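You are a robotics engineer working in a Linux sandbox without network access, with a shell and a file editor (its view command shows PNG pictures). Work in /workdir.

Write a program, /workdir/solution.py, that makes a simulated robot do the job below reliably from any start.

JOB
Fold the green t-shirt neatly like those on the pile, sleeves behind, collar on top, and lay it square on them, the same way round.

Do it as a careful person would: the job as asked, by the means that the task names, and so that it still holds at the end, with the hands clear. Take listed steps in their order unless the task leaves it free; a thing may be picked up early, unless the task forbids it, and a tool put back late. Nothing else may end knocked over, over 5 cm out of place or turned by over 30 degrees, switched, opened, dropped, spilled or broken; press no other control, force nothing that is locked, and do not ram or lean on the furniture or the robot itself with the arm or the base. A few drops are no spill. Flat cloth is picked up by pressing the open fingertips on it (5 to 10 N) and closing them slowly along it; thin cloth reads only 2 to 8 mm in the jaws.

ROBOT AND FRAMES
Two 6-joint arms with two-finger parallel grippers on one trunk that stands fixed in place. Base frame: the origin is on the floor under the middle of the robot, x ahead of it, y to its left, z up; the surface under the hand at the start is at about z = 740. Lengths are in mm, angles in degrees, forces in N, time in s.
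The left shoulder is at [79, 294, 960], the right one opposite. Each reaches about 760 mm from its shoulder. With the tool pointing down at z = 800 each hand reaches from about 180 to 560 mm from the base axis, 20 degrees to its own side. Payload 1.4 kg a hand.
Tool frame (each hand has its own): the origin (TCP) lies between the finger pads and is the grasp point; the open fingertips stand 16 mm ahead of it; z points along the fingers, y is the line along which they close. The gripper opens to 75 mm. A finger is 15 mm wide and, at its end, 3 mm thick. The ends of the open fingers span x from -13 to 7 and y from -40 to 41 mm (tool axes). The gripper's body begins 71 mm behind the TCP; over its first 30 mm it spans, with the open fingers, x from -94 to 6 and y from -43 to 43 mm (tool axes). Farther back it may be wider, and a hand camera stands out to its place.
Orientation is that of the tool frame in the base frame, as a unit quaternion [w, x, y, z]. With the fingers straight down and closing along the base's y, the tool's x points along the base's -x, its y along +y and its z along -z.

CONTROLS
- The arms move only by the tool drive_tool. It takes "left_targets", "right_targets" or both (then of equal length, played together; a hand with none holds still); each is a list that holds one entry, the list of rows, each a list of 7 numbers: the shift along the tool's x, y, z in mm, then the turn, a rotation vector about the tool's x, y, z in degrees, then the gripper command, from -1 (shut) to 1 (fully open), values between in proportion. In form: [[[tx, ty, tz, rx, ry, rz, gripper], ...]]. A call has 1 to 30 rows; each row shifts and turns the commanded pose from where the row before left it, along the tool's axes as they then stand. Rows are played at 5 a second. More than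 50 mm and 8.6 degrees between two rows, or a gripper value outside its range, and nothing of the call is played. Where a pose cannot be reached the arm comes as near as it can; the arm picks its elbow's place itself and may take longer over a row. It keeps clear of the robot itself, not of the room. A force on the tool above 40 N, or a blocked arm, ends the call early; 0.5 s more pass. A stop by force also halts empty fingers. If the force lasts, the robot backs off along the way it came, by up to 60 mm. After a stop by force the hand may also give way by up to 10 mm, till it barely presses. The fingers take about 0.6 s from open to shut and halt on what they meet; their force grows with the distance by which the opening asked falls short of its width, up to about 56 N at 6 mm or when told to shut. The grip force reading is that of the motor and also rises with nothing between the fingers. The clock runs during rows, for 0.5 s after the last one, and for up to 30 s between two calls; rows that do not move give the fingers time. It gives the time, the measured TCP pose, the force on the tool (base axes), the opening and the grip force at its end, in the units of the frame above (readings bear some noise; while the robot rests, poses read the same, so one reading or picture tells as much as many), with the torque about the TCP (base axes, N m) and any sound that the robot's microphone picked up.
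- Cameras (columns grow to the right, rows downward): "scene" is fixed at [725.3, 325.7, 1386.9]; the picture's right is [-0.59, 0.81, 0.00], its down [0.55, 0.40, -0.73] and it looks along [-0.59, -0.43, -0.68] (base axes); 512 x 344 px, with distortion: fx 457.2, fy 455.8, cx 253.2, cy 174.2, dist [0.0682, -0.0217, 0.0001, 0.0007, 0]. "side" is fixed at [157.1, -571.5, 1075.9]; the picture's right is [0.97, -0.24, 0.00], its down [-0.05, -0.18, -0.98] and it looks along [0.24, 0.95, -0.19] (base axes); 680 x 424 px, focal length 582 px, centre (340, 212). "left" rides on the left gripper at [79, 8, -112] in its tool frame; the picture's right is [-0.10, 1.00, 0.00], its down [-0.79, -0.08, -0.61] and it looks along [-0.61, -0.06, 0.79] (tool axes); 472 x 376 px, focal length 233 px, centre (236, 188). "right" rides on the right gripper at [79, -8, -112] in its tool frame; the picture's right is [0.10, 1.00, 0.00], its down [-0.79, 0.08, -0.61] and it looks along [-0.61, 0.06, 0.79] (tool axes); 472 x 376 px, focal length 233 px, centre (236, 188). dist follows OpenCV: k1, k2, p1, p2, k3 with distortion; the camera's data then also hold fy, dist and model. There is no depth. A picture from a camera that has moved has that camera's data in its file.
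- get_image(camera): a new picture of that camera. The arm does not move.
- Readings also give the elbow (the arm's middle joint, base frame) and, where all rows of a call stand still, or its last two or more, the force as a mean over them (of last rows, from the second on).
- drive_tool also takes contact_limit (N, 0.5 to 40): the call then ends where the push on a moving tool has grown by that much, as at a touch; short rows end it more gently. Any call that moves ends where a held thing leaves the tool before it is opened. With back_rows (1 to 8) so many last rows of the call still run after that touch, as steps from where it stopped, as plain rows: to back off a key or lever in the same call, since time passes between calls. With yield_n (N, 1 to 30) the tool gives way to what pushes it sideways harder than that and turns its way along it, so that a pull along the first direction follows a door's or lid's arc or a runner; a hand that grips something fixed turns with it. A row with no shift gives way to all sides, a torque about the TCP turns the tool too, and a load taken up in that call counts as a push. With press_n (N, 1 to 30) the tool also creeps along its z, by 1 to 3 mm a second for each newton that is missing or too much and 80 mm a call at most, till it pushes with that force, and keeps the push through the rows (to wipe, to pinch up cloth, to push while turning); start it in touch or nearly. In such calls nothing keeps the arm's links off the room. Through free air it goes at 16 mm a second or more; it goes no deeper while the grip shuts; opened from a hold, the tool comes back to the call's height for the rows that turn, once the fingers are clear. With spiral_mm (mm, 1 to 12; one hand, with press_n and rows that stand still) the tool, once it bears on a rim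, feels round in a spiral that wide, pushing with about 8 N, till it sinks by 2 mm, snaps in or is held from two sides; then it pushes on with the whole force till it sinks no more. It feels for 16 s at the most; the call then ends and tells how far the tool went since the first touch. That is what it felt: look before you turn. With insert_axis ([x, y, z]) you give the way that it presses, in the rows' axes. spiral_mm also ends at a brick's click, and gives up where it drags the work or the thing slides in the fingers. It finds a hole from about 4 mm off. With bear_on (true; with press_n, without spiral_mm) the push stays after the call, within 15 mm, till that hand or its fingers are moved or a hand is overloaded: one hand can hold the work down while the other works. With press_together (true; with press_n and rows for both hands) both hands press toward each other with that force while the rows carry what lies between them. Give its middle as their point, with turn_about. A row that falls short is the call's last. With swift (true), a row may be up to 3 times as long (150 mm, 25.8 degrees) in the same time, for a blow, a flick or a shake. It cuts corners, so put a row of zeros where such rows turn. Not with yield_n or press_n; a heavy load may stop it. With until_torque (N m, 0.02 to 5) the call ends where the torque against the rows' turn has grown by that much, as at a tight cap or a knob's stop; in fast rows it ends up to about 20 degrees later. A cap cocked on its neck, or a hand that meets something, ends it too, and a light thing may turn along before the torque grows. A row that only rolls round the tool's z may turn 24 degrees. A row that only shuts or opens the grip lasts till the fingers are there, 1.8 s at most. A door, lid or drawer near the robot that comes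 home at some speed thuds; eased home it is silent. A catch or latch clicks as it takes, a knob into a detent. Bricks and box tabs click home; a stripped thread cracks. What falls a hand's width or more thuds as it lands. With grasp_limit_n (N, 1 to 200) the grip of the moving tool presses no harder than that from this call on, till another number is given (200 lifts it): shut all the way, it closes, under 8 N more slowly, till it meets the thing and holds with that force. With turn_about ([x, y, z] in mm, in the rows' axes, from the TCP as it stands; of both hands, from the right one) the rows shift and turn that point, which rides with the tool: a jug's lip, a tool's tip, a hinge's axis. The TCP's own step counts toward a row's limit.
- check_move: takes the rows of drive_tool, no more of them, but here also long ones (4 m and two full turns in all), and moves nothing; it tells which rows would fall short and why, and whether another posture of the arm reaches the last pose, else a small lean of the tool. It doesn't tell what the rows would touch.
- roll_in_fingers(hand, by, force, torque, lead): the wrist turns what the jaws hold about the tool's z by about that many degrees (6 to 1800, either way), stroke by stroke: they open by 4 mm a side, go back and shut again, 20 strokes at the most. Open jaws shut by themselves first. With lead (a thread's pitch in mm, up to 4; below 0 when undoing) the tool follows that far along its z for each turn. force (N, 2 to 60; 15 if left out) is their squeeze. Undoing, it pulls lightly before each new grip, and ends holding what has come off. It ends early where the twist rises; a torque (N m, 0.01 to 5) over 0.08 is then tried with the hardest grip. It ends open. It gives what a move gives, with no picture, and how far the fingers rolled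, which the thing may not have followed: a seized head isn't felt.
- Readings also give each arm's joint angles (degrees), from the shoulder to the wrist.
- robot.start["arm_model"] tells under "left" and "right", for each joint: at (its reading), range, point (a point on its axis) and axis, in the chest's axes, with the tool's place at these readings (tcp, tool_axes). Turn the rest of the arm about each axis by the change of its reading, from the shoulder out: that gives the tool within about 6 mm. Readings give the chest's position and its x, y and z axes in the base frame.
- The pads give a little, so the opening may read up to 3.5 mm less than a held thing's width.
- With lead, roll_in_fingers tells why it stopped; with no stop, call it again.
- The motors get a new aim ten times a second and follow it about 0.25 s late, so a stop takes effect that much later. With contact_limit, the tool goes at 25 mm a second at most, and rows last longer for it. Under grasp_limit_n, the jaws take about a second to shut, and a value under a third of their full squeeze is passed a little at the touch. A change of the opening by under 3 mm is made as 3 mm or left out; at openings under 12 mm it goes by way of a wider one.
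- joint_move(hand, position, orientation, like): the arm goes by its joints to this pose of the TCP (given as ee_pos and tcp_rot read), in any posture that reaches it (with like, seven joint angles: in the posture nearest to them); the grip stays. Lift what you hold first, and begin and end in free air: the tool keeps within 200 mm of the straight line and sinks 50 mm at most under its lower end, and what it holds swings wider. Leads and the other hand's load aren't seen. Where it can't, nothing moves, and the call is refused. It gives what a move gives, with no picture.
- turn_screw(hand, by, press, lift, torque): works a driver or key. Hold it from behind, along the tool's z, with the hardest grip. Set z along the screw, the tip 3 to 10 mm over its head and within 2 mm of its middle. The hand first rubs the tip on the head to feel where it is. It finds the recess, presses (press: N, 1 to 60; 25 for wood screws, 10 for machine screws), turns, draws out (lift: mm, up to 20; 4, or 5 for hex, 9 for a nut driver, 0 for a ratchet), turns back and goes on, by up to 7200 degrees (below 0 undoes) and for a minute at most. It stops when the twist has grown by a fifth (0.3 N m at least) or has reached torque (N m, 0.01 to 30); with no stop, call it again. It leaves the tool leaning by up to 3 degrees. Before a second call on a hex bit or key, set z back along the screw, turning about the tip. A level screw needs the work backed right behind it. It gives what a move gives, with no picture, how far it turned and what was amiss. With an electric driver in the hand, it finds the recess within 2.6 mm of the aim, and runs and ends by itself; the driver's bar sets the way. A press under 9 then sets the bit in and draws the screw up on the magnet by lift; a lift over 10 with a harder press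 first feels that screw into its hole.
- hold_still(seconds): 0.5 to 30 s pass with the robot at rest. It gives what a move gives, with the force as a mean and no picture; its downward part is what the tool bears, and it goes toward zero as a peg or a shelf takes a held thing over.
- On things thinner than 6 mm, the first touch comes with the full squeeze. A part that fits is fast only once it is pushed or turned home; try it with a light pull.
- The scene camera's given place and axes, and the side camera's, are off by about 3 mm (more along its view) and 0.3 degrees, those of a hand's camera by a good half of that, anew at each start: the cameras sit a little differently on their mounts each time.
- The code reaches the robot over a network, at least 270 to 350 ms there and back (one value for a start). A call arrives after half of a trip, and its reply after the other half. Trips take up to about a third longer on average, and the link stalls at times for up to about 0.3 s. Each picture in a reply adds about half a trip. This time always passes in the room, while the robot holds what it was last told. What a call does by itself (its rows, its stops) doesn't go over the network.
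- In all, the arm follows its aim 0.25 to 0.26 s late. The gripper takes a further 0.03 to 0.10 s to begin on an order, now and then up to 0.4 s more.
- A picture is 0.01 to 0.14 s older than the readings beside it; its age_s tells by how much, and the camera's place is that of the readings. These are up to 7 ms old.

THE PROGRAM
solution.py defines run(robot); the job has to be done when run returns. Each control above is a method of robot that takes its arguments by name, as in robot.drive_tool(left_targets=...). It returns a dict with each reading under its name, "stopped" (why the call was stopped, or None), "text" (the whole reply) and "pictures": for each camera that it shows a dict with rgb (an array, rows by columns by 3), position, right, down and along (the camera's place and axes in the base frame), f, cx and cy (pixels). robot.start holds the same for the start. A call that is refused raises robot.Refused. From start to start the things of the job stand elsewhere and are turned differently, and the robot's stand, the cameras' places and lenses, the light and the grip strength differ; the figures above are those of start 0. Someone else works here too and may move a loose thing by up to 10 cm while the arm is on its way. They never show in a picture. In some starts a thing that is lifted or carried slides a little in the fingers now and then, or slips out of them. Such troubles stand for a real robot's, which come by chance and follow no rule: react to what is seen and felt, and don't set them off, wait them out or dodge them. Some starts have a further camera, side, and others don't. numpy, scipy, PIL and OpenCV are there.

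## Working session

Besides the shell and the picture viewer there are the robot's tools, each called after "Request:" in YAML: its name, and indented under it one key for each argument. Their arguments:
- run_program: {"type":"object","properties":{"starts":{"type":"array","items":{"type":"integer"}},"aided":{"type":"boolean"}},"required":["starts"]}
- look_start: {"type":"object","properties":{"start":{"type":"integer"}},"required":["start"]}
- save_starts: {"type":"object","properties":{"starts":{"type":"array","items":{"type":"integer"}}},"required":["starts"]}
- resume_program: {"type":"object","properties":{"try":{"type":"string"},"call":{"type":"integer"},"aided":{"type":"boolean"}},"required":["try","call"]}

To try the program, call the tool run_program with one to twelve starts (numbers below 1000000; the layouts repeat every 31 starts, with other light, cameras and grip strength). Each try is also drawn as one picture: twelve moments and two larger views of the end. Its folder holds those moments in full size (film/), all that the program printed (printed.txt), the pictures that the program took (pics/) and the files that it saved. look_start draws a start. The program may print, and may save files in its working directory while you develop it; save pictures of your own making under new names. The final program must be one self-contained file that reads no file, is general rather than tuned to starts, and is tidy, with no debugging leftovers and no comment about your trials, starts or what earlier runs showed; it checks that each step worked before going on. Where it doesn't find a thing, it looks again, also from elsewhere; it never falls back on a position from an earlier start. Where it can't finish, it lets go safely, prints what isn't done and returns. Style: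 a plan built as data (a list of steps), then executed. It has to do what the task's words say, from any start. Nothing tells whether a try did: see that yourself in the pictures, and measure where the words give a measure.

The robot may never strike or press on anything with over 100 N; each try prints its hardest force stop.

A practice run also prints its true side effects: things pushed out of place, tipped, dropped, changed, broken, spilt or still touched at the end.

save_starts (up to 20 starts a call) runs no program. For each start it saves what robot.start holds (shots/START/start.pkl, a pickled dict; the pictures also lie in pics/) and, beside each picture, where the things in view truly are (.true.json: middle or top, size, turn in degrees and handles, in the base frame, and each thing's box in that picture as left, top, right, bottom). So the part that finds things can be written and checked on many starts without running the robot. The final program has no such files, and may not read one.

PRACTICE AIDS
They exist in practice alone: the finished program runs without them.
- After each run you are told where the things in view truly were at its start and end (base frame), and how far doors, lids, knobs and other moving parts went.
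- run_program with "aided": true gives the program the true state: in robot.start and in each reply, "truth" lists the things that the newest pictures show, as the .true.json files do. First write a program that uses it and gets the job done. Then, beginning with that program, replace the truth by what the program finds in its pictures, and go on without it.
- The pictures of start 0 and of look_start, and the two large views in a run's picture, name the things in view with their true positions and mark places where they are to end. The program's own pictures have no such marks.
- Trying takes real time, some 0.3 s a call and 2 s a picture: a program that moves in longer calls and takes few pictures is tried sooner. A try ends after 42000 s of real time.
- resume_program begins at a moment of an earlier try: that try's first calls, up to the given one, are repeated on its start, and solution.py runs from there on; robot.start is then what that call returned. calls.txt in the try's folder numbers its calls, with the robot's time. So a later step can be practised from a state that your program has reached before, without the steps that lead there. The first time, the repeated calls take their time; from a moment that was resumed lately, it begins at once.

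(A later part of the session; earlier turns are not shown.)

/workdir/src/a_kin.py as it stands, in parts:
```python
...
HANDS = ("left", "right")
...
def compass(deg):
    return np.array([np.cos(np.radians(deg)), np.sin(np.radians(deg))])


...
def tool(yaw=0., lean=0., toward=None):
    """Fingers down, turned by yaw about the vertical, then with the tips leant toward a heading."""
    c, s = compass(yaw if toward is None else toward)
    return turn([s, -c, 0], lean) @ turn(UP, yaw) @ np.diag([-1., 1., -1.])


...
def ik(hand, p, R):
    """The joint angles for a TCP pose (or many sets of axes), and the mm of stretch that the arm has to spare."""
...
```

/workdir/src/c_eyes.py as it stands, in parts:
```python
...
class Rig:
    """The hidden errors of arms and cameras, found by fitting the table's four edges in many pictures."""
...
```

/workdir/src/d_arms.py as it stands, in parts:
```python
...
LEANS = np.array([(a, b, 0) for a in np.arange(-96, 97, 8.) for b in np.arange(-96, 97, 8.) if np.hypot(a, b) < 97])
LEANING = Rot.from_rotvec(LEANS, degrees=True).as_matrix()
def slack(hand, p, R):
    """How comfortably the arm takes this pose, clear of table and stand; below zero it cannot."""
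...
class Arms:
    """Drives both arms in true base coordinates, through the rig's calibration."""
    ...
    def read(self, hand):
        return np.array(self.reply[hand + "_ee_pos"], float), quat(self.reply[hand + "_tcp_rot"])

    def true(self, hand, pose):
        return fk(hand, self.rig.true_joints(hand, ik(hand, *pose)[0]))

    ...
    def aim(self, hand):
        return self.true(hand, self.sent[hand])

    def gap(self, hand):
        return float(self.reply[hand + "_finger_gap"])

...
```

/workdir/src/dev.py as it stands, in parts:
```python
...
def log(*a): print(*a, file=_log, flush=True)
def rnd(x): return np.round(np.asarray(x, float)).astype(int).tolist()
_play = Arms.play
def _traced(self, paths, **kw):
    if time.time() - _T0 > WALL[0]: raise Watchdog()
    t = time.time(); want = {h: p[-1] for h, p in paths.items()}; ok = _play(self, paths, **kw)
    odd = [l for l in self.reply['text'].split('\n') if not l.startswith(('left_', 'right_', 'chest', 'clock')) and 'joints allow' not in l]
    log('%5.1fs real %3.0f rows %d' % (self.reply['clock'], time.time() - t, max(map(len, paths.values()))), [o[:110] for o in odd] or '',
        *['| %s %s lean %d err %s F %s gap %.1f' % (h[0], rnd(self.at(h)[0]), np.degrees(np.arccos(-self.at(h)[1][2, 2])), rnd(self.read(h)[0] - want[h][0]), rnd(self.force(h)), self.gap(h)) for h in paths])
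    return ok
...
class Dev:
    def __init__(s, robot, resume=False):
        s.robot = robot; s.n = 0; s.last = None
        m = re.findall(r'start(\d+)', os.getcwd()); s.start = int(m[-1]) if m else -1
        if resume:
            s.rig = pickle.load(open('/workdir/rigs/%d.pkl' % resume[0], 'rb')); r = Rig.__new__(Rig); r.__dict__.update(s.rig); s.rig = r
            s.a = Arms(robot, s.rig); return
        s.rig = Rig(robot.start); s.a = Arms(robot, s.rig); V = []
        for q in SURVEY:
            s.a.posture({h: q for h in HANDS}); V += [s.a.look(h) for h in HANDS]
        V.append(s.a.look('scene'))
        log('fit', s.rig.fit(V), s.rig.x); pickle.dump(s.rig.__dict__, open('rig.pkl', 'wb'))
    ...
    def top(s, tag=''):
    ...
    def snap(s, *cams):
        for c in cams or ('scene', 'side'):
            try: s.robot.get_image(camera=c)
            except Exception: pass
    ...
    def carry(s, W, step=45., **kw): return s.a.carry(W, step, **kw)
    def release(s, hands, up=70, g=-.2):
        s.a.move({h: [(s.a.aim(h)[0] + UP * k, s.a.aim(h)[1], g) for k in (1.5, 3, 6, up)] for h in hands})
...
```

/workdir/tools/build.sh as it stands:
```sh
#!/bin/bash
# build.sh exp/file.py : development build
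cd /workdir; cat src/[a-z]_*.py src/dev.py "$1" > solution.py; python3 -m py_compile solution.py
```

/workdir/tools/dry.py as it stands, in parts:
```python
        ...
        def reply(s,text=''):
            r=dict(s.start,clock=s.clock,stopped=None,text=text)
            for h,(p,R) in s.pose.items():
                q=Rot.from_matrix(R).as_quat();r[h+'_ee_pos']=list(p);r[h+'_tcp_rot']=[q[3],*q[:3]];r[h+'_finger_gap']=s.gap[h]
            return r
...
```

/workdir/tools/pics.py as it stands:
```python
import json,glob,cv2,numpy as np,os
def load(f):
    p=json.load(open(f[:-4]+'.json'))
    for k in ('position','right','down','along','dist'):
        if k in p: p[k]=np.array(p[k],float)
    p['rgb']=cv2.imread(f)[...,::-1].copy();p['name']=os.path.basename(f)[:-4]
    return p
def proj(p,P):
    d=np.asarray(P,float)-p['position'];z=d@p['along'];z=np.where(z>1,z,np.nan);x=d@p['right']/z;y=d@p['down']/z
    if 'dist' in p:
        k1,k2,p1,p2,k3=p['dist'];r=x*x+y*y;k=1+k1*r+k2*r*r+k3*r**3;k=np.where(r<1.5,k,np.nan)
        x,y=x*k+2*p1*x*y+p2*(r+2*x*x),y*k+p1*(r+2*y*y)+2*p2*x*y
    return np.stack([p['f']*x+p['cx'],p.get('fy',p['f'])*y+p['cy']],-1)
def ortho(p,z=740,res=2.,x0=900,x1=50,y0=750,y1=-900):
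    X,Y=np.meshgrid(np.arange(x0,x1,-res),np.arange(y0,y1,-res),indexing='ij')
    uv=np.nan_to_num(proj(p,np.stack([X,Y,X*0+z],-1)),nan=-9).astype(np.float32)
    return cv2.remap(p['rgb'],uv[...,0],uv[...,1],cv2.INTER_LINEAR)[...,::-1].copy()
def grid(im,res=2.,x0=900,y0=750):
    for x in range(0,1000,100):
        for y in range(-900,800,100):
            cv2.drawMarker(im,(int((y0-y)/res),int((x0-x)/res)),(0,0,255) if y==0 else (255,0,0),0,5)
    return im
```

```bash
cd /workdir; cat tools/tops.py tools/zoom.py tools/mont.py tools/lib.py; ls runs/011_start0 runs/011_start0/pics | head -100; cat runs/011_start0/log.txt | tail -40
```

```text
"""tops.py cols scale files: crops of top views into v/a.png"""
import cv2,numpy as np,sys,re
cols,k=int(sys.argv[1]),float(sys.argv[2]);ims=[]
for f in sys.argv[3:]:
    im=cv2.imread(f)
    if im is None: continue
    im=cv2.resize(im[80:440,60:int(__import__('os').environ.get('R',540))],None,fx=k,fy=k,interpolation=cv2.INTER_CUBIC)
    cv2.putText(im,re.sub(r'runs/|start|\.png|top','',f),(5,20),0,.6,(0,0,0),2);ims.append(im)
while len(ims)%cols: ims.append(ims[0]*0)
cv2.imwrite('/workdir/v/a.png',np.vstack([np.hstack(ims[i:i+cols]) for i in range(0,len(ims),cols)]))
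"""zoom.py run_dir first_pic last_pic [x1 x0 y1 y0 [mm/px]] : sharp top view from the hand pictures, with a grid"""
exec(open('/workdir/tools/lib.py').read())
import re
d=sys.argv[1];n=int(re.findall(r'start(\d+)',d)[0]);rig=Rig(start_of(n));rig.__dict__.update(pickle.load(open(d+'/rig.pkl','rb')))
fs=[f for f in sorted(glob.glob(d+'/pics/*.png')) if f.endswith(('left.png','right.png'))]
a,b=int(sys.argv[2]),int(sys.argv[3]);fs=fs[a:b or None]
x1,x0,y1,y0=map(float,sys.argv[4:8]) if len(sys.argv)>7 else (800,140,560,-260)
c=float(sys.argv[8]) if len(sys.argv)>8 else .7
TopView.CELL=c;TopView.X0=x1;TopView.Y0=y1;TopView.SHAPE=(int((x1-x0)/c),int((y1-y0)/c))
tv=TopView(views_of(rig,fs),rig.table,z=float(os.environ.get('Z',745)));im=cv2.convertScaleAbs(tv.rgb[...,::-1],alpha=1.35,beta=-25)
for x in range(0,1000,100):
    for y in range(-800,800,100):
        p=np.int32(tv.cell([x,y]));cv2.drawMarker(im,p,(255,0,0),0,7)
        if x==200: cv2.putText(im,str(y),p+[3,14],0,.45,(255,0,0))
    cv2.putText(im,str(x),(2,int(tv.cell([x,0])[1])),0,.45,(255,0,0))
cv2.imwrite('/workdir/v/a.png',im)
import sys,cv2,numpy as np
def mont(files,cols,out,scale=1.0,labels=None):
    ims=[cv2.imread(f) if isinstance(f,str) else f for f in files]
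    ims=[cv2.resize(i,None,fx=scale,fy=scale,interpolation=cv2.INTER_AREA if scale<1 else cv2.INTER_CUBIC) for i in ims]
    h=max(i.shape[0] for i in ims);w=max(i.shape[1] for i in ims)
    rows=(len(ims)+cols-1)//cols
    M=np.zeros((rows*h,cols*w,3),np.uint8)
    for k,i in enumerate(ims):
        if i.ndim==2: i=cv2.cvtColor(i,cv2.COLOR_GRAY2BGR)
        i=i.copy()
        l=labels[k] if labels else (files[k].split('/')[-1][:-4] if isinstance(files[k],str) else str(k))
        cv2.putText(i,l,(3,14),0,0.5,(0,0,0),3);cv2.putText(i,l,(3,14),0,0.5,(0,255,255),1)
        M[k//cols*h:k//cols*h+i.shape[0],k%cols*w:k%cols*w+i.shape[1]]=i
    cv2.imwrite(out,M)
if __name__=='__main__':
    mont(sys.argv[4:],int(sys.argv[2]),sys.argv[1],float(sys.argv[3]))
import sys,glob,pickle,json,os,time
sys.path.insert(0,'/workdir/tools')
from pics import load
from mont import mont
for _f in sorted(glob.glob('/workdir/src/[a-z]_*.py')): exec(compile(open(_f).read(),_f,'exec'))
np.set_printoptions(precision=2,suppress=True,linewidth=200)
def start_of(n): return pickle.load(open(f'/workdir/shots/{n%31}/start.pkl','rb'))
def views_of(rig,fs): return [rig.view(f[:-4].split('_')[-1],load(f)) for f in fs]
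runs/011_start0:
calls.txt
film
film.png
log.txt
pics
printed.txt
rig.pkl
solution.py
top00.pkl
top00.png

runs/011_start0/pics:
000_left.json
000_left.png
000_right.json
000_right.png
000_scene.json
000_scene.png
000_side.json
000_side.png
002_left.json
002_left.png
003_right.json
003_right.png
005_left.json
005_left.png
007_right.json
007_right.png
009_left.json
009_left.png
010_right.json
010_right.png
012_left.json
012_left.png
013_right.json
013_right.png
016_left.json
016_left.png
017_right.json
017_right.png
019_left.json
019_left.png
021_right.json
021_right.png
023_left.json
023_left.png
024_right.json
024_right.png
026_left.json
026_left.png
027_right.json
027_right.png
030_left.json
030_left.png
031_right.json
031_right.png
033_left.json
033_left.png
034_right.json
034_right.png
035_scene.json
035_scene.png
036_scene.json
036_scene.png
039_left.json
039_left.png
042_left.json
042_left.png
044_scene.json
044_scene.png
045_side.json
045_side.png
046_scene.json
046_scene.png
047_right.json
047_right.png
050_right.json
050_right.png
053_right.json
053_right.png
060_scene.json
060_scene.png
061_side.json
061_side.png
062_scene.json
062_scene.png
064_scene.json
064_scene.png
065_side.json
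065_side.png
066_scene.json
066_scene.png
069_scene.json
069_scene.png
070_side.json
070_side.png
073_left.json
073_left.png
074_right.json
  1.8s real   1 rows 4  | l [353, 300, 1079] lean 19 err [2, 0, -5] F [3, 0, 1] gap 75.0 | r [350, -300, 1079] lean 18 err [-1, 0, -5] F [-3, 0, -5] gap 75.0
  5.0s real   2 rows 6  | l [466, 301, 1073] lean 21 err [-2, 1, 2] F [-10, -1, -8] gap 75.0 | r [469, -301, 1072] lean 21 err [0, 0, 1] F [-6, 2, -6] gap 75.0
  7.3s real   1 rows 3  | l [367, 419, 1135] lean 32 err [2, -2, -1] F [2, -3, 3] gap 75.0 | r [368, -419, 1133] lean 32 err [4, 2, -3] F [5, 1, 3] gap 75.0
  9.9s real   1 rows 4  | l [410, 410, 894] lean 25 err [3, 1, 6] F [1, 0, 3] gap 75.0 | r [409, -410, 896] lean 25 err [3, -1, 7] F [0, 0, 3] gap 75.0
 13.1s real   2 rows 7  | l [494, 361, 884] lean 14 err [-1, -1, 1] F [-10, -1, -2] gap 75.0 | r [495, -361, 883] lean 14 err [0, 0, 1] F [-5, 1, -1] gap 75.0
 15.5s real   1 rows 3  | l [387, 281, 964] lean 4 err [4, 3, -2] F [-1, 1, 0] gap 75.0 | r [388, -281, 964] lean 4 err [5, -3, -2] F [7, -1, 2] gap 75.0
 18.1s real   1 rows 3  | l [393, 381, 1076] lean 14 err [0, 1, -7] F [-3, -1, -4] gap 75.0 | r [395, -381, 1077] lean 14 err [2, 0, -6] F [-4, 0, -5] gap 75.0
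 20.4s real   1 rows 2  | l [380, 258, 1094] lean 16 err [4, 2, 0] F [4, 1, 5] gap 75.0 | r [381, -259, 1092] lean 15 err [5, -3, -2] F [6, -1, 5] gap 75.0
 22.6s real   1 rows 2  | l [371, 205, 1115] lean 24 err [1, 3, -2] F [-2, 1, -2] gap 75.0 | r [374, -205, 1116] lean 24 err [4, -2, -2] F [3, 0, 2] gap 75.0
 24.8s real   1 rows 2  | l [377, 97, 1111] lean 22 err [-3, 4, 1] F [-6, 1, -6] gap 75.0 | r [380, -94, 1111] lean 22 err [-1, -1, 1] F [-6, -2, -7] gap 75.0
fit 0.8993288590604027 [ 195.1  890.8 -704.6  590.    -0.4    0.3   -1.     0.5   -1.1   -1.2    6.1   -0.    -0.2   -1.6   -0.1   -0.1    0.    -0.    -0.5    0.3    0.4    1.5   -0.    -0.1    0.    -0.4    0.1   -0.
   -0.    -0.    -0.5    0.8   -0.3    0.1   -0.1]
TRUTH [[334, 193, 741], [448, 83, 745], [302, 122, 744], [417, 260, 741]] [537, 116, 741] 0.24 818.0
pinch left [550, 205] asked 19 yaw 19 lean 5.0
 29.4s real   1 rows 5  | l [543, 202, 859] lean 7 err [-5, -2, 3] F [-15, 2, -3] gap 60.0
 31.0s real  26 rows 4  | l [554, 204, 761] lean 6 err [5, -1, 15] F [4, -1, 4] gap 60.0
 33.9s real  86 rows 8  | l [553, 206, 760] lean 5 err [4, 1, 14] F [-3, 0, 4] gap 3.6
 36.5s real  80 rows 6  | l [498, 278, 939] lean 6 err [-2, -2, -11] F [-9, -1, -4] gap 3.6
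TRUTH [[321, 201, 741], [447, 108, 745], [297, 122, 744], [493, 301, 807]] [488, 208, 762] 0.22 952.0
pinch right [333, 201] asked 20 yaw 21 lean 25.0
 40.4s real  79 rows 6  | r [327, 195, 854] lean 28 err [0, -3, -1] F [-6, -11, -1] gap 60.0
 42.0s real  49 rows 4  | r [332, 200, 763] lean 26 err [5, 2, 19] F [-3, -6, 5] gap 60.0
 44.9s real  91 rows 8  | r [334, 201, 763] lean 26 err [7, 2, 19] F [-3, -10, 4] gap 6.5
 48.7s real 106 rows 12  | l [405, 318, 1046] lean 15 err [5, -2, -4] F [5, 1, 2] gap 3.6 | r [402, -59, 1039] lean 21 err [2, 1, -12] F [4, 2, 0] gap 6.1
 49.8s real  24 rows 1  | l [400, 362, 1049] lean 16 err [0, -2, -1] F [-8, -3, -7] gap 3.6 | r [402, -103, 1046] lean 21 err [2, 2, -5] F [6, 4, 4] gap 6.1
 51.4s real  36 rows 1  | l [399, 378, 1048] lean 15 err [-1, -4, -2] F [-4, -3, -5] gap 3.6 | r [401, -120, 1046] lean 22 err [1, 3, -4] F [4, 3, 2] gap 4.2
 52.4s real  22 rows 1  | l [399, 393, 1049] lean 15 err [-1, -7, -1] F [-2, -3, -2] gap 3.8 | r [401, -134, 1047] lean 22 err [1, 6, -3] F [4, 2, 3] gap 4.2
 53.5s real  17 rows 1  | l [398, 404, 1049] lean 15 err [-2, -14, -1] F [-10, -7, -8] gap 3.8 | r [401, -145, 1049] lean 23 err [0, 13, -1] F [4, 5, 4] gap 4.2
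D 575 548.3339228978188
TRUTH [[380, -131, 1035], [289, 81, 742], [253, 121, 745], [341, 370, 914]] [328, 346, 878] 0.27 1061.0
 59.5s real  55 rows 19  | l [200, 406, 1282] lean 87 err [0, -1, 2] F [2, -1, -6] gap 3.4 | r [204, -147, 1278] lean 64 err [4, 0, -2] F [0, 4, -2] gap 4.2
TRUTH [[187, -127, 1265], [152, -157, 883], [243, 370, 760], [190, 383, 1145]] [185, 391, 1106] 0.12 1294.0
 66.7s real  96 rows 24  | l [687, 406, 777] lean 35 err [-2, -1, 2] F [-15, -2, 1] gap 3.4 | r [683, -139, 778] lean 42 err [-7, 8, 3] F [-15, -2, 2] gap 4.0
 69.4s real  50 rows 5  | l [687, 407, 827] lean 34 err [-3, 0, -18] F [-3, 0, -2] gap 30.4 | r [685, -144, 828] lean 41 err [-5, 2, -17] F [2, 2, -2] gap 30.0
 71.4s real   8 rows 6  | l [411, 268, 1097] lean 18 err [5, 3, 2] F [4, 2, 4] gap 75.0 | r [400, -252, 1095] lean 15 err [4, 3, 2] F [4, 0, 4] gap 74.7
 73.6s real   1 rows 2  | l [400, 200, 1123] lean 26 err [3, 2, 0] F [5, 2, 6] gap 75.0 | r [391, -202, 1115] lean 24 err [2, 0, -2] F [1, 0, 0] gap 74.7
 75.7s real   1 rows 2  | l [383, 97, 1119] lean 25 err [-3, 2, 0] F [-2, 1, -2] gap 75.0 | r [383, -105, 1112] lean 22 err [0, -1, 1] F [-7, -2, -5] gap 74.7
TRUTH [[671, -112, 759], [305, -175, 751], [185, 377, 736], [568, 375, 759]] [539, 426, 767] 0.79 782.0
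wall 1033
```

View /workdir/runs/011_start0/top00.png

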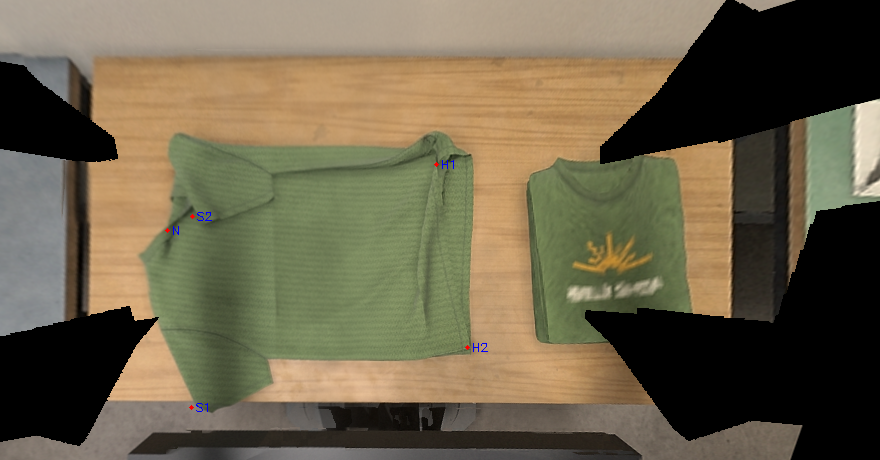

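View /workdir/start0/pics/000_scene.png

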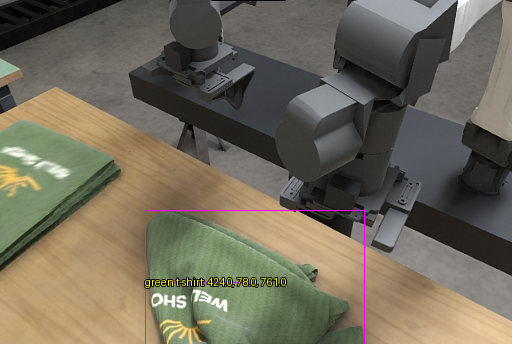

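```bash
cd /workdir; cat > /tmp/t.py <<'E'
exec(open('/workdir/tools/lib.py').read())
for n in range(31):
    T={}
    for f in glob.glob(f'shots/{n}/**/*.true.json',recursive=True):
        tr=json.load(open(f))
        if isinstance(tr,dict): tr=[v for v in tr.values() if isinstance(v,list)][0]
        for t in tr: T[t['name']]=t
    if n==0:
        for k,t in T.items(): print(k,t)
    p=[t for k,t in T.items() if 'centre' in t and abs(t.get('size',[0])[0]-330)<60]
    if not p: print(n,list(T));continue
    p=p[-1];c=np.array(p['centre'][:2]);hd=p['yaw']+90;f=compass(hd);l=compass(hd+90)
    NL=c-186*f+143*l;FL=c+186*f+143*l;NR=c-186*f-143*l
    s=T['green t-shirt']
    print(n,c.round(),round(hd),'NL',NL.round(),int(np.linalg.norm(NL-[60,300])),'FL',FL.round(),'NR',NR.round(),'heap',np.round(s.get('centre',s.get('middle',[0,0]))[:2]))
E
python3 /tmp/t.py; cat runs/011_start0/calls.txt | tail -25 | cut -c1-150
```

```text
green t-shirt {'name': 'green t-shirt', 'centre': [424.0, 78.0, 761.0], 'corners': [[355.0, -146.0, 750.0], [509.0, -30.0, 753.0], [542.0, 249.0, 741.0], [332.0, 219.0, 746.0]], 'top_z': 818.0, 'own_corners': [[334.0, 193.0, 741.0], [448.0, 83.0, 745.0], [302.0, 122.0, 744.0], [417.0, 260.0, 741.0]], 'lies_open': 0.24, 'neck': [537.0, 116.0, 741.0], 'box': [0, 44, 294, 216]}
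0 ['green t-shirt']
1 [ 423. -490.] 3 NL [ 230. -357.] 678 FL [ 601. -337.] NR [ 245. -643.] heap [406.  56.]
2 [ 466. -371.] -9 NL [ 305. -201.] 557 FL [ 672. -259.] NR [ 260. -483.] heap [455.  87.]
3 [ 452. -428.] 11 NL [ 242. -323.] 649 FL [ 607. -252.] NR [ 297. -604.] heap [458.   9.]
4 [ 441. -470.] 8 NL [ 237. -354.] 677 FL [ 605. -303.] NR [ 277. -637.] heap [377.  16.]
5 [ 499. -446.] -13 NL [ 350. -265.] 634 FL [ 712. -349.] NR [ 286. -543.] heap [442.  91.]
6 [ 458. -559.] -8 NL [ 294. -392.] 729 FL [ 662. -443.] NR [ 254. -675.] heap [434.  30.]
7 [ 485. -477.] 5 NL [ 287. -351.] 689 FL [ 658. -318.] NR [ 312. -636.] heap [358.  -4.]
8 ['green t-shirt']
9 [ 485. -420.] 12 NL [ 273. -319.] 654 FL [ 637. -241.] NR [ 333. -599.] heap [399. -26.]
10 [ 510. -499.] -10 NL [ 352. -326.] 690 FL [ 718. -390.] NR [ 302. -608.] heap [438. -28.]
11 [ 461. -612.] 1 NL [ 273. -472.] 800 FL [ 644. -466.] NR [ 278. -758.] heap [506. -82.]
12 [ 498. -416.] -19 NL [ 369. -220.] 604 FL [ 720. -341.] NR [ 276. -491.] heap [407.  17.]
13 [ 509. -447.] 12 NL [ 297. -346.] 688 FL [ 661. -268.] NR [ 357. -626.] heap [369.  40.]
14 [ 409. -420.] -19 NL [ 280. -224.] 568 FL [ 631. -345.] NR [ 187. -495.] heap [376.  50.]
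15 [ 479. -395.] 9 NL [ 273. -283.] 620 FL [ 640. -225.] NR [ 318. -565.] heap [364.  48.]
16 ['green t-shirt']
17 [ 546. -411.] 8 NL [ 342. -295.] 658 FL [ 710. -244.] NR [ 382. -578.] heap [491.  13.]
18 ['green t-shirt']
19 [ 384. -344.] 0 NL [ 198. -201.] 519 FL [ 570. -201.] NR [ 198. -487.] heap [390.  89.]
20 ['green t-shirt']
21 [ 478. -455.] -6 NL [ 308. -293.] 643 FL [ 678. -332.] NR [ 278. -578.] heap [429. -30.]
22 [ 435. -464.] -12 NL [ 283. -285.] 626 FL [ 647. -363.] NR [ 223. -565.] heap [380. -19.]
23 [ 551. -419.] 8 NL [ 347. -303.] 668 FL [ 715. -252.] NR [ 387. -586.] heap [493.  41.]
24 [ 443. -401.] -16 NL [ 304. -212.] 567 FL [ 661. -315.] NR [ 225. -487.] heap [347. 154.]
25 ['green t-shirt']
26 ['green t-shirt']
27 ['green t-shirt']
28 [ 431. -601.] -4 NL [ 255. -445.] 770 FL [ 627. -471.] NR [ 235. -731.] heap [438. -93.]
29 ['green t-shirt']
30 ['green t-shirt']
49 49.8 s drive_tool
50 51.4 s drive_tool
51 52.4 s drive_tool
52 53.5 s drive_tool
53 53.8 s get_image
54 54.2 s get_image
55 54.7 s get_image
56 59.5 s drive_tool
57 59.9 s get_image
58 60.3 s get_image
59 60.8 s get_image
60 66.7 s drive_tool
61 67.0 s get_image
62 67.4 s get_image
63 69.4 s drive_tool
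64 71.4 s drive_tool
65 71.7 s get_image
66 72.2 s get_image
67 73.6 s drive_tool
68 73.9 s get_image
69 74.3 s get_image
70 75.7 s drive_tool
71 76.0 s get_image
72 76.5 s get_image
73 77.2 s get_image
```

```bash
cd /workdir; mkdir -p v; python3 tools/zoom.py runs/011_start0 2 22 680 240 340 -220 .6 && cp v/a.png v/heap.png; python3 tools/mont.py v/b.png 2 1.0 runs/011_start0/pics/060_scene.png runs/011_start0/pics/061_side.png runs/011_start0/pics/069_scene.png runs/011_start0/pics/070_side.png
```

```text
(no output)
```

View /workdir/v/heap.png

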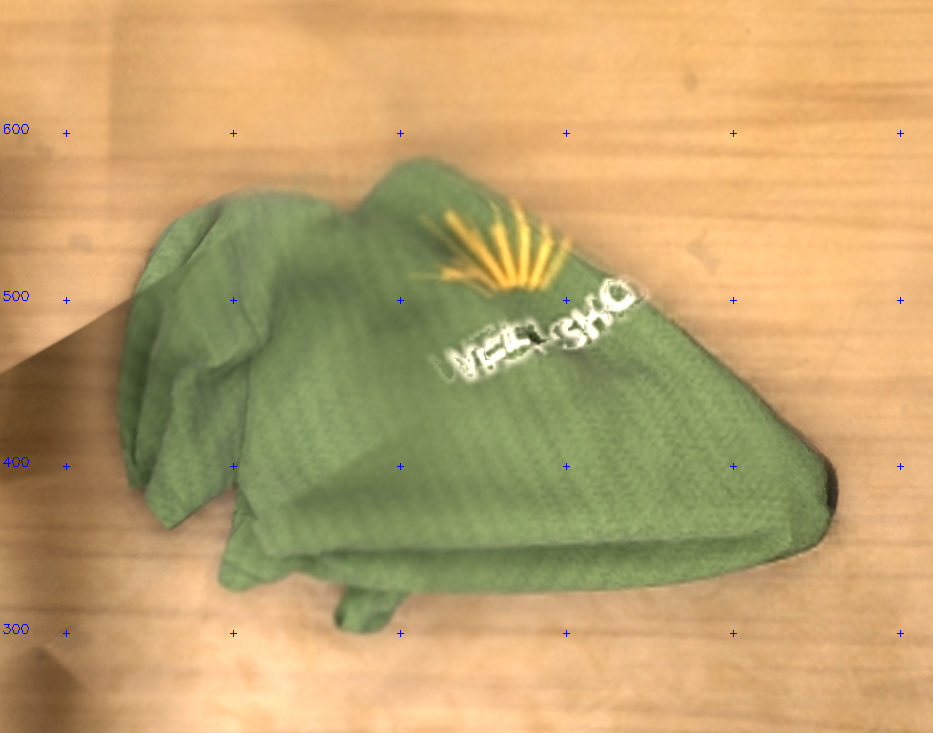

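View /workdir/v/b.png

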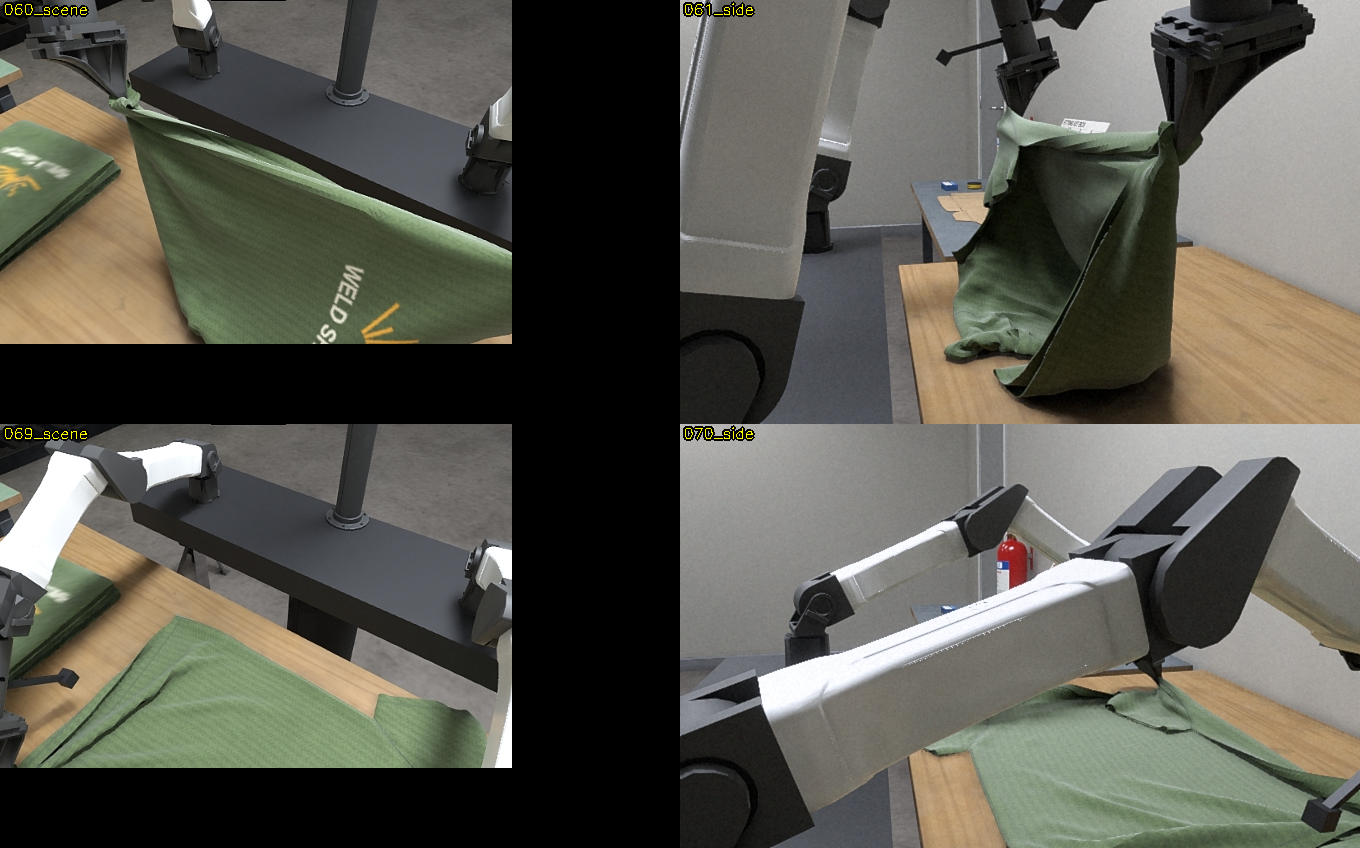

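```bash
cd /workdir; python3 - <<'E'
s=open('src/dev.py').read()
s=s.replace("""    t = time.time(); want = {h: p[-1] for h, p in paths.items()}; ok = _play(self, paths, **kw)
""","""    t = time.time(); want = {h: p[-1] for h, p in paths.items()}; ok = _play(self, paths, **kw)
    _STATES.append((self.reply['clock'], dict(self.sent), dict(self.grip))); pickle.dump(_STATES, open('states.pkl', 'wb'))
""")
s=s.replace("_play = Arms.play\n","_play = Arms.play; _STATES = []\n")
s=s.replace("""            s.rig = pickle.load(open('/workdir/rigs/%d.pkl' % resume[0], 'rb')); r = Rig.__new__(Rig); r.__dict__.update(s.rig); s.rig = r
            s.a = Arms(robot, s.rig); return
""","""            s.rig = Rig.__new__(Rig); s.rig.__dict__.update(pickle.load(open('/workdir/runs/%s/rig.pkl' % resume, 'rb')))
            pickle.dump(s.rig.__dict__, open('rig.pkl', 'wb'))
            s.a = Arms(robot, s.rig); s.a.grip = {h: -1. if s.a.gap(h) < 15 else s.a.gap(h) / 37.5 - 1 for h in HANDS}
            f = '/workdir/runs/%s/states.pkl' % resume
            if os.path.exists(f) and not os.getcwd().startswith('/tmp/dry'):
                _STATES[:] = [x for x in pickle.load(open(f, 'rb')) if x[0] <= robot.start['clock'] + .35]
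                s.a.sent, s.a.grip = dict(_STATES[-1][1]), dict(_STATES[-1][2])
            log('resumed', resume, robot.start['clock'], [rnd(s.a.sent[h][0] - s.a.read(h)[0]) for h in HANDS], s.a.grip); return
""")
open('src/dev.py','w').write(s)
E
cat > exp/e5.py <<'E'
@guarded
def run(robot):
    WALL[0]=1500
    d=Dev(robot,'011_start0');a=d.a
    l,r=a.aim('left')[0],a.aim('right')[0]
    d.carry({'left':[(665,l[1],795),(628,l[1],790),(622,l[1],772)],'right':[(660,r[1],810),(600,r[1],800),(585,r[1],772)]})
    d.snap();d.release(HANDS);d.top()
E
tools/build.sh exp/e5.py; python3 tools/dry.py 0; tail -5 /tmp/dry/x_start0/log.txt
```

```text
0 sim 10 cpu 0.4 0 slack
  7.2s real   0 rows 6 [''] | l [406, 265, 1095] lean 17 err [0, 0, 0] F [0, 0, -2] gap 75.0 | r [396, -255, 1093] lean 15 err [0, 0, 0] F [1, 0, 0] gap 75.0
  8.4s real   0 rows 2 [''] | l [397, 198, 1123] lean 26 err [0, 0, 0] F [0, 0, -2] gap 75.0 | r [389, -201, 1117] lean 25 err [0, 0, 0] F [1, 0, 0] gap 75.0
  9.6s real   0 rows 2 [''] | l [387, 95, 1120] lean 25 err [0, 0, 0] F [0, 0, -2] gap 75.0 | r [382, -104, 1111] lean 22 err [0, 0, 0] F [1, 0, 0] gap 75.0
TRUTH [[334, 193, 741], [448, 83, 745], [302, 122, 744], [417, 260, 741]] [537, 116, 741] 0.24 818.0
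wall 0
```

Request:
resume_program:
  try: "011_start0"
  call: 62
  aided: true

```text
start 0: the program ran to its end; ended at 80 s after 14 calls; force stops 0; side effects: none; picture: runs/012_start0/film.png
truly, at the start (base frame, mm): green t-shirt middle [424.0, 78.0, 761.0], its own corners (two of the hem, then the upper outer ends) [[334.0, 193.0, 741.0], [448.0, 83.0, 745.0], [302.0, 122.0, 744.0], [417.0, 260.0, 741.0]], the middle of its top edge [537.0, 116.0, 741.0], 24% lying open
truly, at the end (base frame, mm): green t-shirt middle [495.0, 180.0, 747.0], its own corners (two of the hem, then the upper outer ends) [[586.0, -119.0, 747.0], [304.0, -175.0, 750.0], [185.0, 377.0, 736.0], [565.0, 366.0, 762.0]], the middle of its top edge [538.0, 431.0, 764.0], 73% lying open
```

```bash
cd /workdir; cat runs/012_start0/log.txt; cat runs/012_start0/calls.txt | tail -18; python3 tools/zoom.py runs/012_start0 -7 0
```

```text
resumed 011_start0 67.4 [[0, 0, 0], [0, 0, 0]] {'left': -1.0, 'right': -1.0}
 69.3s real  36 rows 4  | l [631, 403, 770] lean 36 err [9, -3, -2] F [6, 1, -1] gap 3.4 | r [600, -140, 768] lean 37 err [15, -2, -4] F [10, 1, -2] gap 4.0
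 72.0s real  37 rows 5  | l [622, 402, 828] lean 35 err [0, -4, -14] F [-1, 0, -4] gap 30.4 | r [588, -145, 824] lean 35 err [3, -7, -18] F [-1, -1, -2] gap 30.0
 74.2s real  12 rows 6  | l [409, 262, 1086] lean 17 err [3, -3, -9] F [-1, 1, -3] gap 75.0 | r [400, -246, 1088] lean 17 err [4, 8, -5] F [2, 0, 1] gap 74.7
 76.3s real   1 rows 2  | l [401, 195, 1113] lean 25 err [4, -3, -10] F [-2, 1, -3] gap 75.0 | r [391, -196, 1107] lean 24 err [2, 5, -11] F [0, 0, 0] gap 74.7
 78.6s real   1 rows 2  | l [390, 90, 1115] lean 25 err [3, -5, -5] F [-6, 3, -7] gap 75.0 | r [382, -100, 1100] lean 21 err [-1, 4, -11] F [-4, -1, -4] gap 74.7
TRUTH [[586, -119, 747], [304, -175, 750], [185, 377, 736], [565, 366, 762]] [538, 431, 764] 0.73 794.0
wall 814
59 60.8 s get_image
60 66.7 s drive_tool
61 67.0 s get_image
62 67.4 s get_image
63 69.3 s drive_tool
64 69.6 s get_image
65 70.0 s get_image
66 72.0 s drive_tool
67 74.2 s drive_tool
68 74.5 s get_image
69 75.0 s get_image
70 76.3 s drive_tool
71 76.6 s get_image
72 77.1 s get_image
73 78.6 s drive_tool
74 78.9 s get_image
75 79.4 s get_image
76 80.2 s get_image
```

View /workdir/v/a.png

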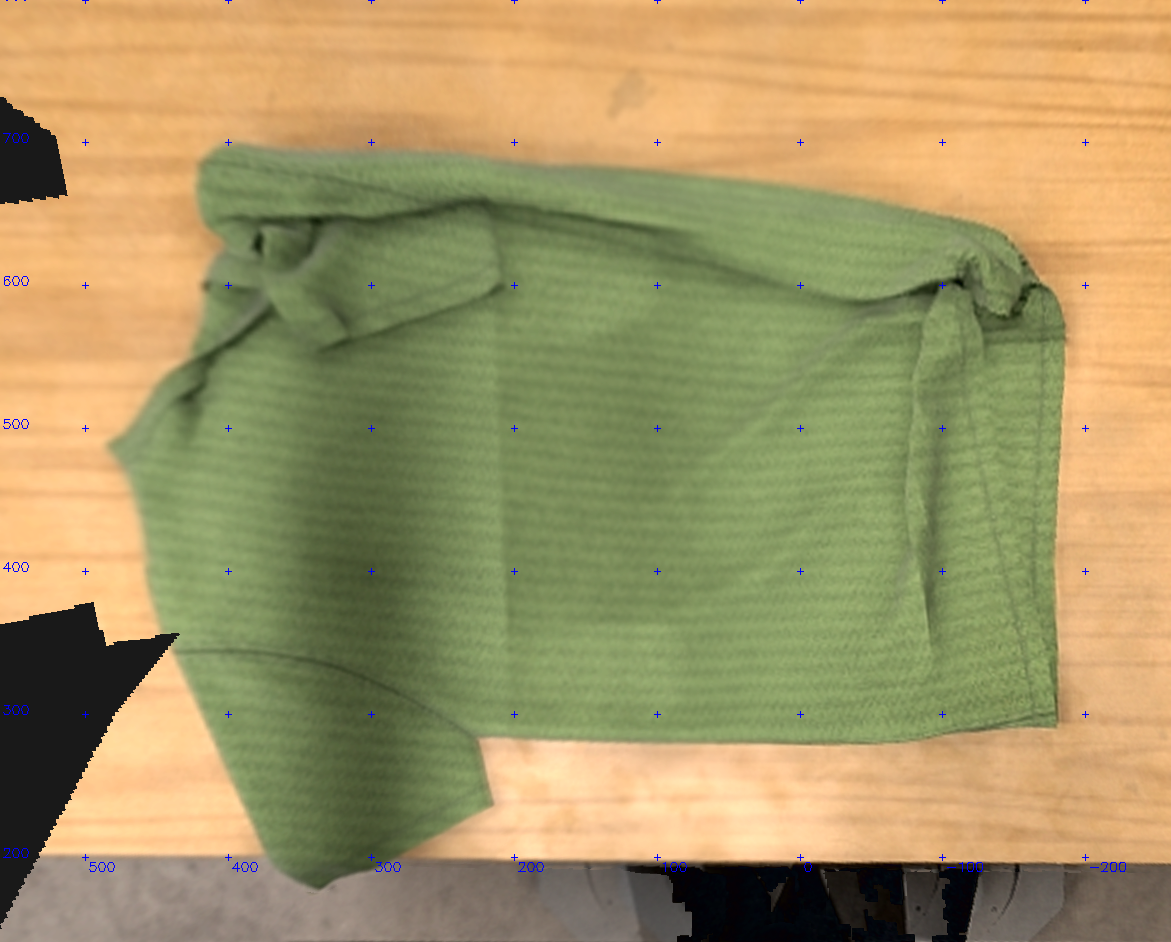

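```bash
cd /workdir
cat > /tmp/t.py <<'E'
exec(open('/workdir/tools/lib.py').read())
def tr(n):
    for f in sorted(glob.glob(f'shots/{n}/**/*.true.json',recursive=True)):
        t=json.load(open(f))
        if isinstance(t,dict): t=[v for v in t.values() if isinstance(v,list)][0]
        for x in t:
            if x['name']=='green t-shirt': return x
def pts(n):
    t=tr(n);return np.array([complex(*p[:2]) for p in t['own_corners']+[t['neck']]])
P0=pts(0)
for n in range(31):
    P=pts(n);r=np.vdot(P0-P0.mean(),P-P.mean());r/=abs(r);f=lambda z:(z-P0.mean())*r+P.mean()
    s,m,h,tip=f(550+205j),f(550+160j),f(334+193j),f(370-150j)
    print(n,'rot %3d'%np.degrees(np.angle(r)),'sh',np.round([s.real,s.imag]),'R %d / mid %d'%(abs(s-(60-300j)),abs(m-(60-300j))),'H1',np.round([h.real,h.imag]),'tip',np.round([tip.real,tip.imag]))
E
python3 /tmp/t.py
```

```text
0 rot   0 sh [550. 205.] R 703 / mid 672 H1 [334. 193.] tip [ 370. -150.]
1 rot  24 sh [469. 224.] R 664 / mid 644 H1 [277. 124.] tip [ 450. -174.]
2 rot  30 sh [498. 260.] R 711 / mid 696 H1 [319. 140.] tip [ 526. -137.]
3 rot  18 sh [537. 169.] R 669 / mid 650 H1 [336.  90.] tip [ 478. -225.]
4 rot  -3 sh [510. 135.] R 625 / mid 593 H1 [294. 136.] tip [ 309. -209.]
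5 rot   5 sh [555. 229.] R 724 / mid 695 H1 [341. 197.] tip [ 409. -141.]
6 rot  10 sh [534. 178.] R 673 / mid 648 H1 [324. 126.] tip [ 424. -204.]
7 rot  18 sh [436. 157.] R 591 / mid 568 H1 [235.  76.] tip [ 380. -237.]
8 rot  35 sh [419. 163.] R 585 / mid 574 H1 [249.  29.] tip [ 476. -231.]
9 rot  14 sh [489. 128.] R 606 / mid 584 H1 [283.  63.] tip [ 403. -260.]
10 rot  -7 sh [578.  83.] R 644 / mid 614 H1 [362.  98.] tip [ 356. -247.]
11 rot  17 sh [588.  77.] R 648 / mid 636 H1 [386.   1.] tip [ 522. -316.]
12 rot  24 sh [468. 185.] R 634 / mid 616 H1 [277.  84.] tip [ 454. -212.]
13 rot  24 sh [431. 208.] R 628 / mid 608 H1 [239. 108.] tip [ 414. -190.]
14 rot  -8 sh [518. 158.] R 648 / mid 612 H1 [303. 177.] tip [ 290. -168.]
15 rot  37 sh [386. 225.] R 617 / mid 603 H1 [223.  83.] tip [ 462. -166.]
16 rot  22 sh [480. 108.] R 585 / mid 569 H1 [284.  16.] tip [ 447. -289.]
17 rot   8 sh [596. 157.] R 704 / mid 681 H1 [384. 113.] tip [ 471. -221.]
18 rot  23 sh [503. 298.] R 744 / mid 723 H1 [310. 200.] tip [482. -99.]
19 rot   0 sh [514. 217.] R 688 / mid 655 H1 [298. 203.] tip [ 338. -140.]
20 rot  40 sh [369. 239.] R 621 / mid 607 H1 [212.  91.] tip [ 461. -148.]
21 rot  23 sh [495. 136.] R 616 / mid 600 H1 [301.  41.] tip [ 469. -261.]
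22 rot  -3 sh [514.  99.] R 604 / mid 573 H1 [297. 101.] tip [ 311. -244.]
23 rot  24 sh [556. 209.] R 710 / mid 695 H1 [364. 109.] tip [ 537. -189.]
24 rot  28 sh [398. 325.] R 710 / mid 687 H1 [213. 213.] tip [407. -73.]
25 rot  14 sh [584. 208.] R 729 / mid 707 H1 [377. 144.] tip [ 495. -180.]
26 rot   3 sh [600.  56.] R 646 / mid 625 H1 [385.  29.] tip [ 444. -311.]
27 rot   7 sh [566. 214.] R 720 / mid 694 H1 [353. 172.] tip [ 436. -163.]
28 rot  33 sh [473.  82.] R 562 / mid 557 H1 [300. -47.] tip [ 519. -313.]
29 rot  40 sh [428. 249.] R 661 / mid 650 H1 [271. 101.] tip [ 520. -138.]
30 rot   4 sh [612. 133.] R 701 / mid 677 H1 [398. 104.] tip [ 460. -235.]
```

```bash
cd /workdir; tail -12 runs/011_start31/log.txt | cut -c1-330; python3 - <<'E'
exec(open('/workdir/tools/lib.py').read())
for h,y in (('left',404),('left',330),('right',-144),('right',-230)):
  for x,z in ((200,1280),(230,1280),(260,1280),(200,1240),(230,1200),(300,1300),(400,1300),(500,1300)):
    out=[]
    for yaw in (0,):
        T=LEANING@tool(yaw);e=slack(h,np.array([x,y,z]),T);k=e.argmax()
        ok=e>8;k2=np.where(ok,np.linalg.norm(LEANS,axis=1),999).argmin()
        print(h,x,y,z,'best ease %.0f'%e[k],'least lean with 8:',LEANS[k2][:2] if ok.any() else None,ik(h,np.array([x,y,z]),T[k2 if ok.any() else k])[0].round())
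E
```

```text
 56.6s real  22 rows 1  | l [397, 403, 1048] lean 15 err [-3, -15, -2] F [-8, -7, -8] gap 3.6 | r [400, -143, 1049] lean 23 err [0, 15, -1] F [6, 5, 4] gap 4.0
D 575 545.4343510895635
TRUTH [[385, -121, 1034], [334, 147, 755], [243, 90, 745], [359, 395, 956]] [335, 354, 802] 0.25 1052.0
 62.0s real  48 rows 14 ['left hand out of reach, approached as far as the arm can: row 14 (row 14: joint 5 at its end (1 is at the shou'] | l [217, 398, 1279] lean 89 err [11, -4, -3] F [1, 0, 2] gap 3.3 | r [201, -143, 1281] lean 64 err [1, 2, 1] F [-1, 6, -1] gap 3.6
TRUTH [[189, -117, 1270], [145, -19, 878], [213, 265, 741], [193, 416, 1214]] [220, 460, 1036] 0.11 1290.0
 64.8s real  16 rows 24 ['left hand out of reach, approached as far as the arm can: row 1 (row 1: joint 5 at its end (1 is at the should'] | l [217, 397, 1275] lean 88 err [-472, -17, 507] F [3, 2, -4] gap 3.3 | r [199, -144, 1257] lean 62 err [-492, -1, 483] F [1, 3, 4] gap 3.6
 68.0s real  62 rows 6  | l [211, 402, 1346] lean 88 err [-7, 5, 2] F [1, 4, -4] gap 30.4 | r [241, -139, 1373] lean 75 err [-4, -1, 0] F [-1, 0, -2] gap 29.7
 70.7s real  65 rows 9  | l [401, 280, 1098] lean 18 err [-4, 15, 3] F [-5, 0, -7] gap 74.9 | r [390, -253, 1097] lean 15 err [-6, 1, 3] F [0, 1, 4] gap 74.9
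 73.1s real  23 rows 2  | l [394, 213, 1124] lean 26 err [-2, 15, 1] F [-1, 0, 0] gap 74.9 | r [385, -204, 1117] lean 24 err [-4, -2, -1] F [-2, 1, -1] gap 74.9
 75.5s real  26 rows 2  | l [387, 112, 1122] lean 25 err [1, 17, 3] F [-2, 1, -3] gap 74.9 | r [379, -108, 1110] lean 22 err [-4, -4, -2] F [-6, -2, -5] gap 74.9
TRUTH [[-23, 226, 48], [234, 61, 66], [69, 390, 31], [137, 268, 1]] [127, 455, 6] 0.21 113.0
wall 1148
left 200 404 1280 best ease -1 least lean with 8: None [  37.  -51.  127.  -41.  179. -107.]
left 230 404 1280 best ease 8 least lean with 8: None [ 23. -30.  85.  73. 163. -17.]
left 260 404 1280 best ease 15 least lean with 8: [ 48. -48.] [  9. -22.  70.  77. 138. -18.]
left 200 404 1240 best ease -1 least lean with 8: None [  37.  -55.  137.  -47.  179. -107.]
left 230 404 1200 best ease 12 least lean with 8: [ 56. -40.] [ 17. -33.  97.  76. 152.  -7.]
left 300 404 1300 best ease 22 least lean with 8: [  8. -64.] [-37. -12.  51.  80.  64. -21.]
left 400 404 1300 best ease 39 least lean with 8: [ 16. -64.] [-16.  -0.  47.  68.  88. -15.]
left 500 404 1300 best ease 53 least lean with 8: [ 16. -72.] [-12.  10.  45.  51.  91. -12.]
left 200 330 1280 best ease -13 least lean with 8: None [-16. -23.  49.  98.  84. -12.]
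left 230 330 1280 best ease -5 least lean with 8: None [ 54. -31.  75.  91. 164.  19.]
left 260 330 1280 best ease 8 least lean with 8: [ 48. -72.] [ 46. -36.  95.  51. 170. -15.]
left 200 330 1240 best ease -9 least lean with 8: None [ -9. -27.  61.  97.  91.  -9.]
left 230 330 1200 best ease 0 least lean with 8: None [-22. -31.  79.  86.  74. -15.]
left 300 330 1300 best ease 19 least lean with 8: [  0. -64.] [-15. -16.  53.  80.  76.  -7.]
left 400 330 1300 best ease 35 least lean with 8: [  8. -64.] [-2. -0. 44. 72. 94. -5.]
left 500 330 1300 best ease 53 least lean with 8: [  8. -72.] [-2. 10. 44. 54. 94. -5.]
right 200 -144 1280 best ease 11 least lean with 8: [ 72. -24.] [ -3. -25.  82.  77.  21.  30.]
right 230 -144 1280 best ease 16 least lean with 8: [ 48. -40.] [ 16. -22.  67.  78.  60.  33.]
right 260 -144 1280 best ease 22 least lean with 8: [ 24. -56.] [ 45. -17.  59.  78. 109.  34.]
right 200 -144 1240 best ease 12 least lean with 8: [ 64. -24.] [  1. -28.  87.  78.  30.  26.]
right 230 -144 1200 best ease 19 least lean with 8: [ 24. -40.] [ 41. -24.  78.  79.  97.  38.]
right 300 -144 1300 best ease 27 least lean with 8: [ 40. -48.] [18. -9. 51. 77. 70. 29.]
right 400 -144 1300 best ease 42 least lean with 8: [ 48. -48.] [ 7.  6. 44. 67. 55. 29.]
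right 500 -144 1300 best ease 54 least lean with 8: [ 40. -64.] [10. 14. 44. 48. 69. 26.]
right 200 -230 1280 best ease -10 least lean with 8: None [ 42. -24.  52.  96. 112.  30.]
right 230 -230 1280 best ease 2 least lean with 8: None [-45. -48. 131. -58.   7. 106.]
right 260 -230 1280 best ease 12 least lean with 8: [ 48. -56.] [-25. -26.  76.  76.  29.   8.]
right 200 -230 1240 best ease -7 least lean with 8: None [ 27. -28.  65.  93.  97.  24.]
right 230 -230 1200 best ease 6 least lean with 8: None [-38. -37. 103.  82.  13. -12.]
right 300 -230 1300 best ease 21 least lean with 8: [  8. -64.] [ 24. -15.  54.  78. 105.  14.]
right 400 -230 1300 best ease 37 least lean with 8: [  8. -64.] [13.  1. 43. 72. 95. 10.]
right 500 -230 1300 best ease 53 least lean with 8: [  8. -72.] [ 9. 11. 42. 54. 93.  7.]
```

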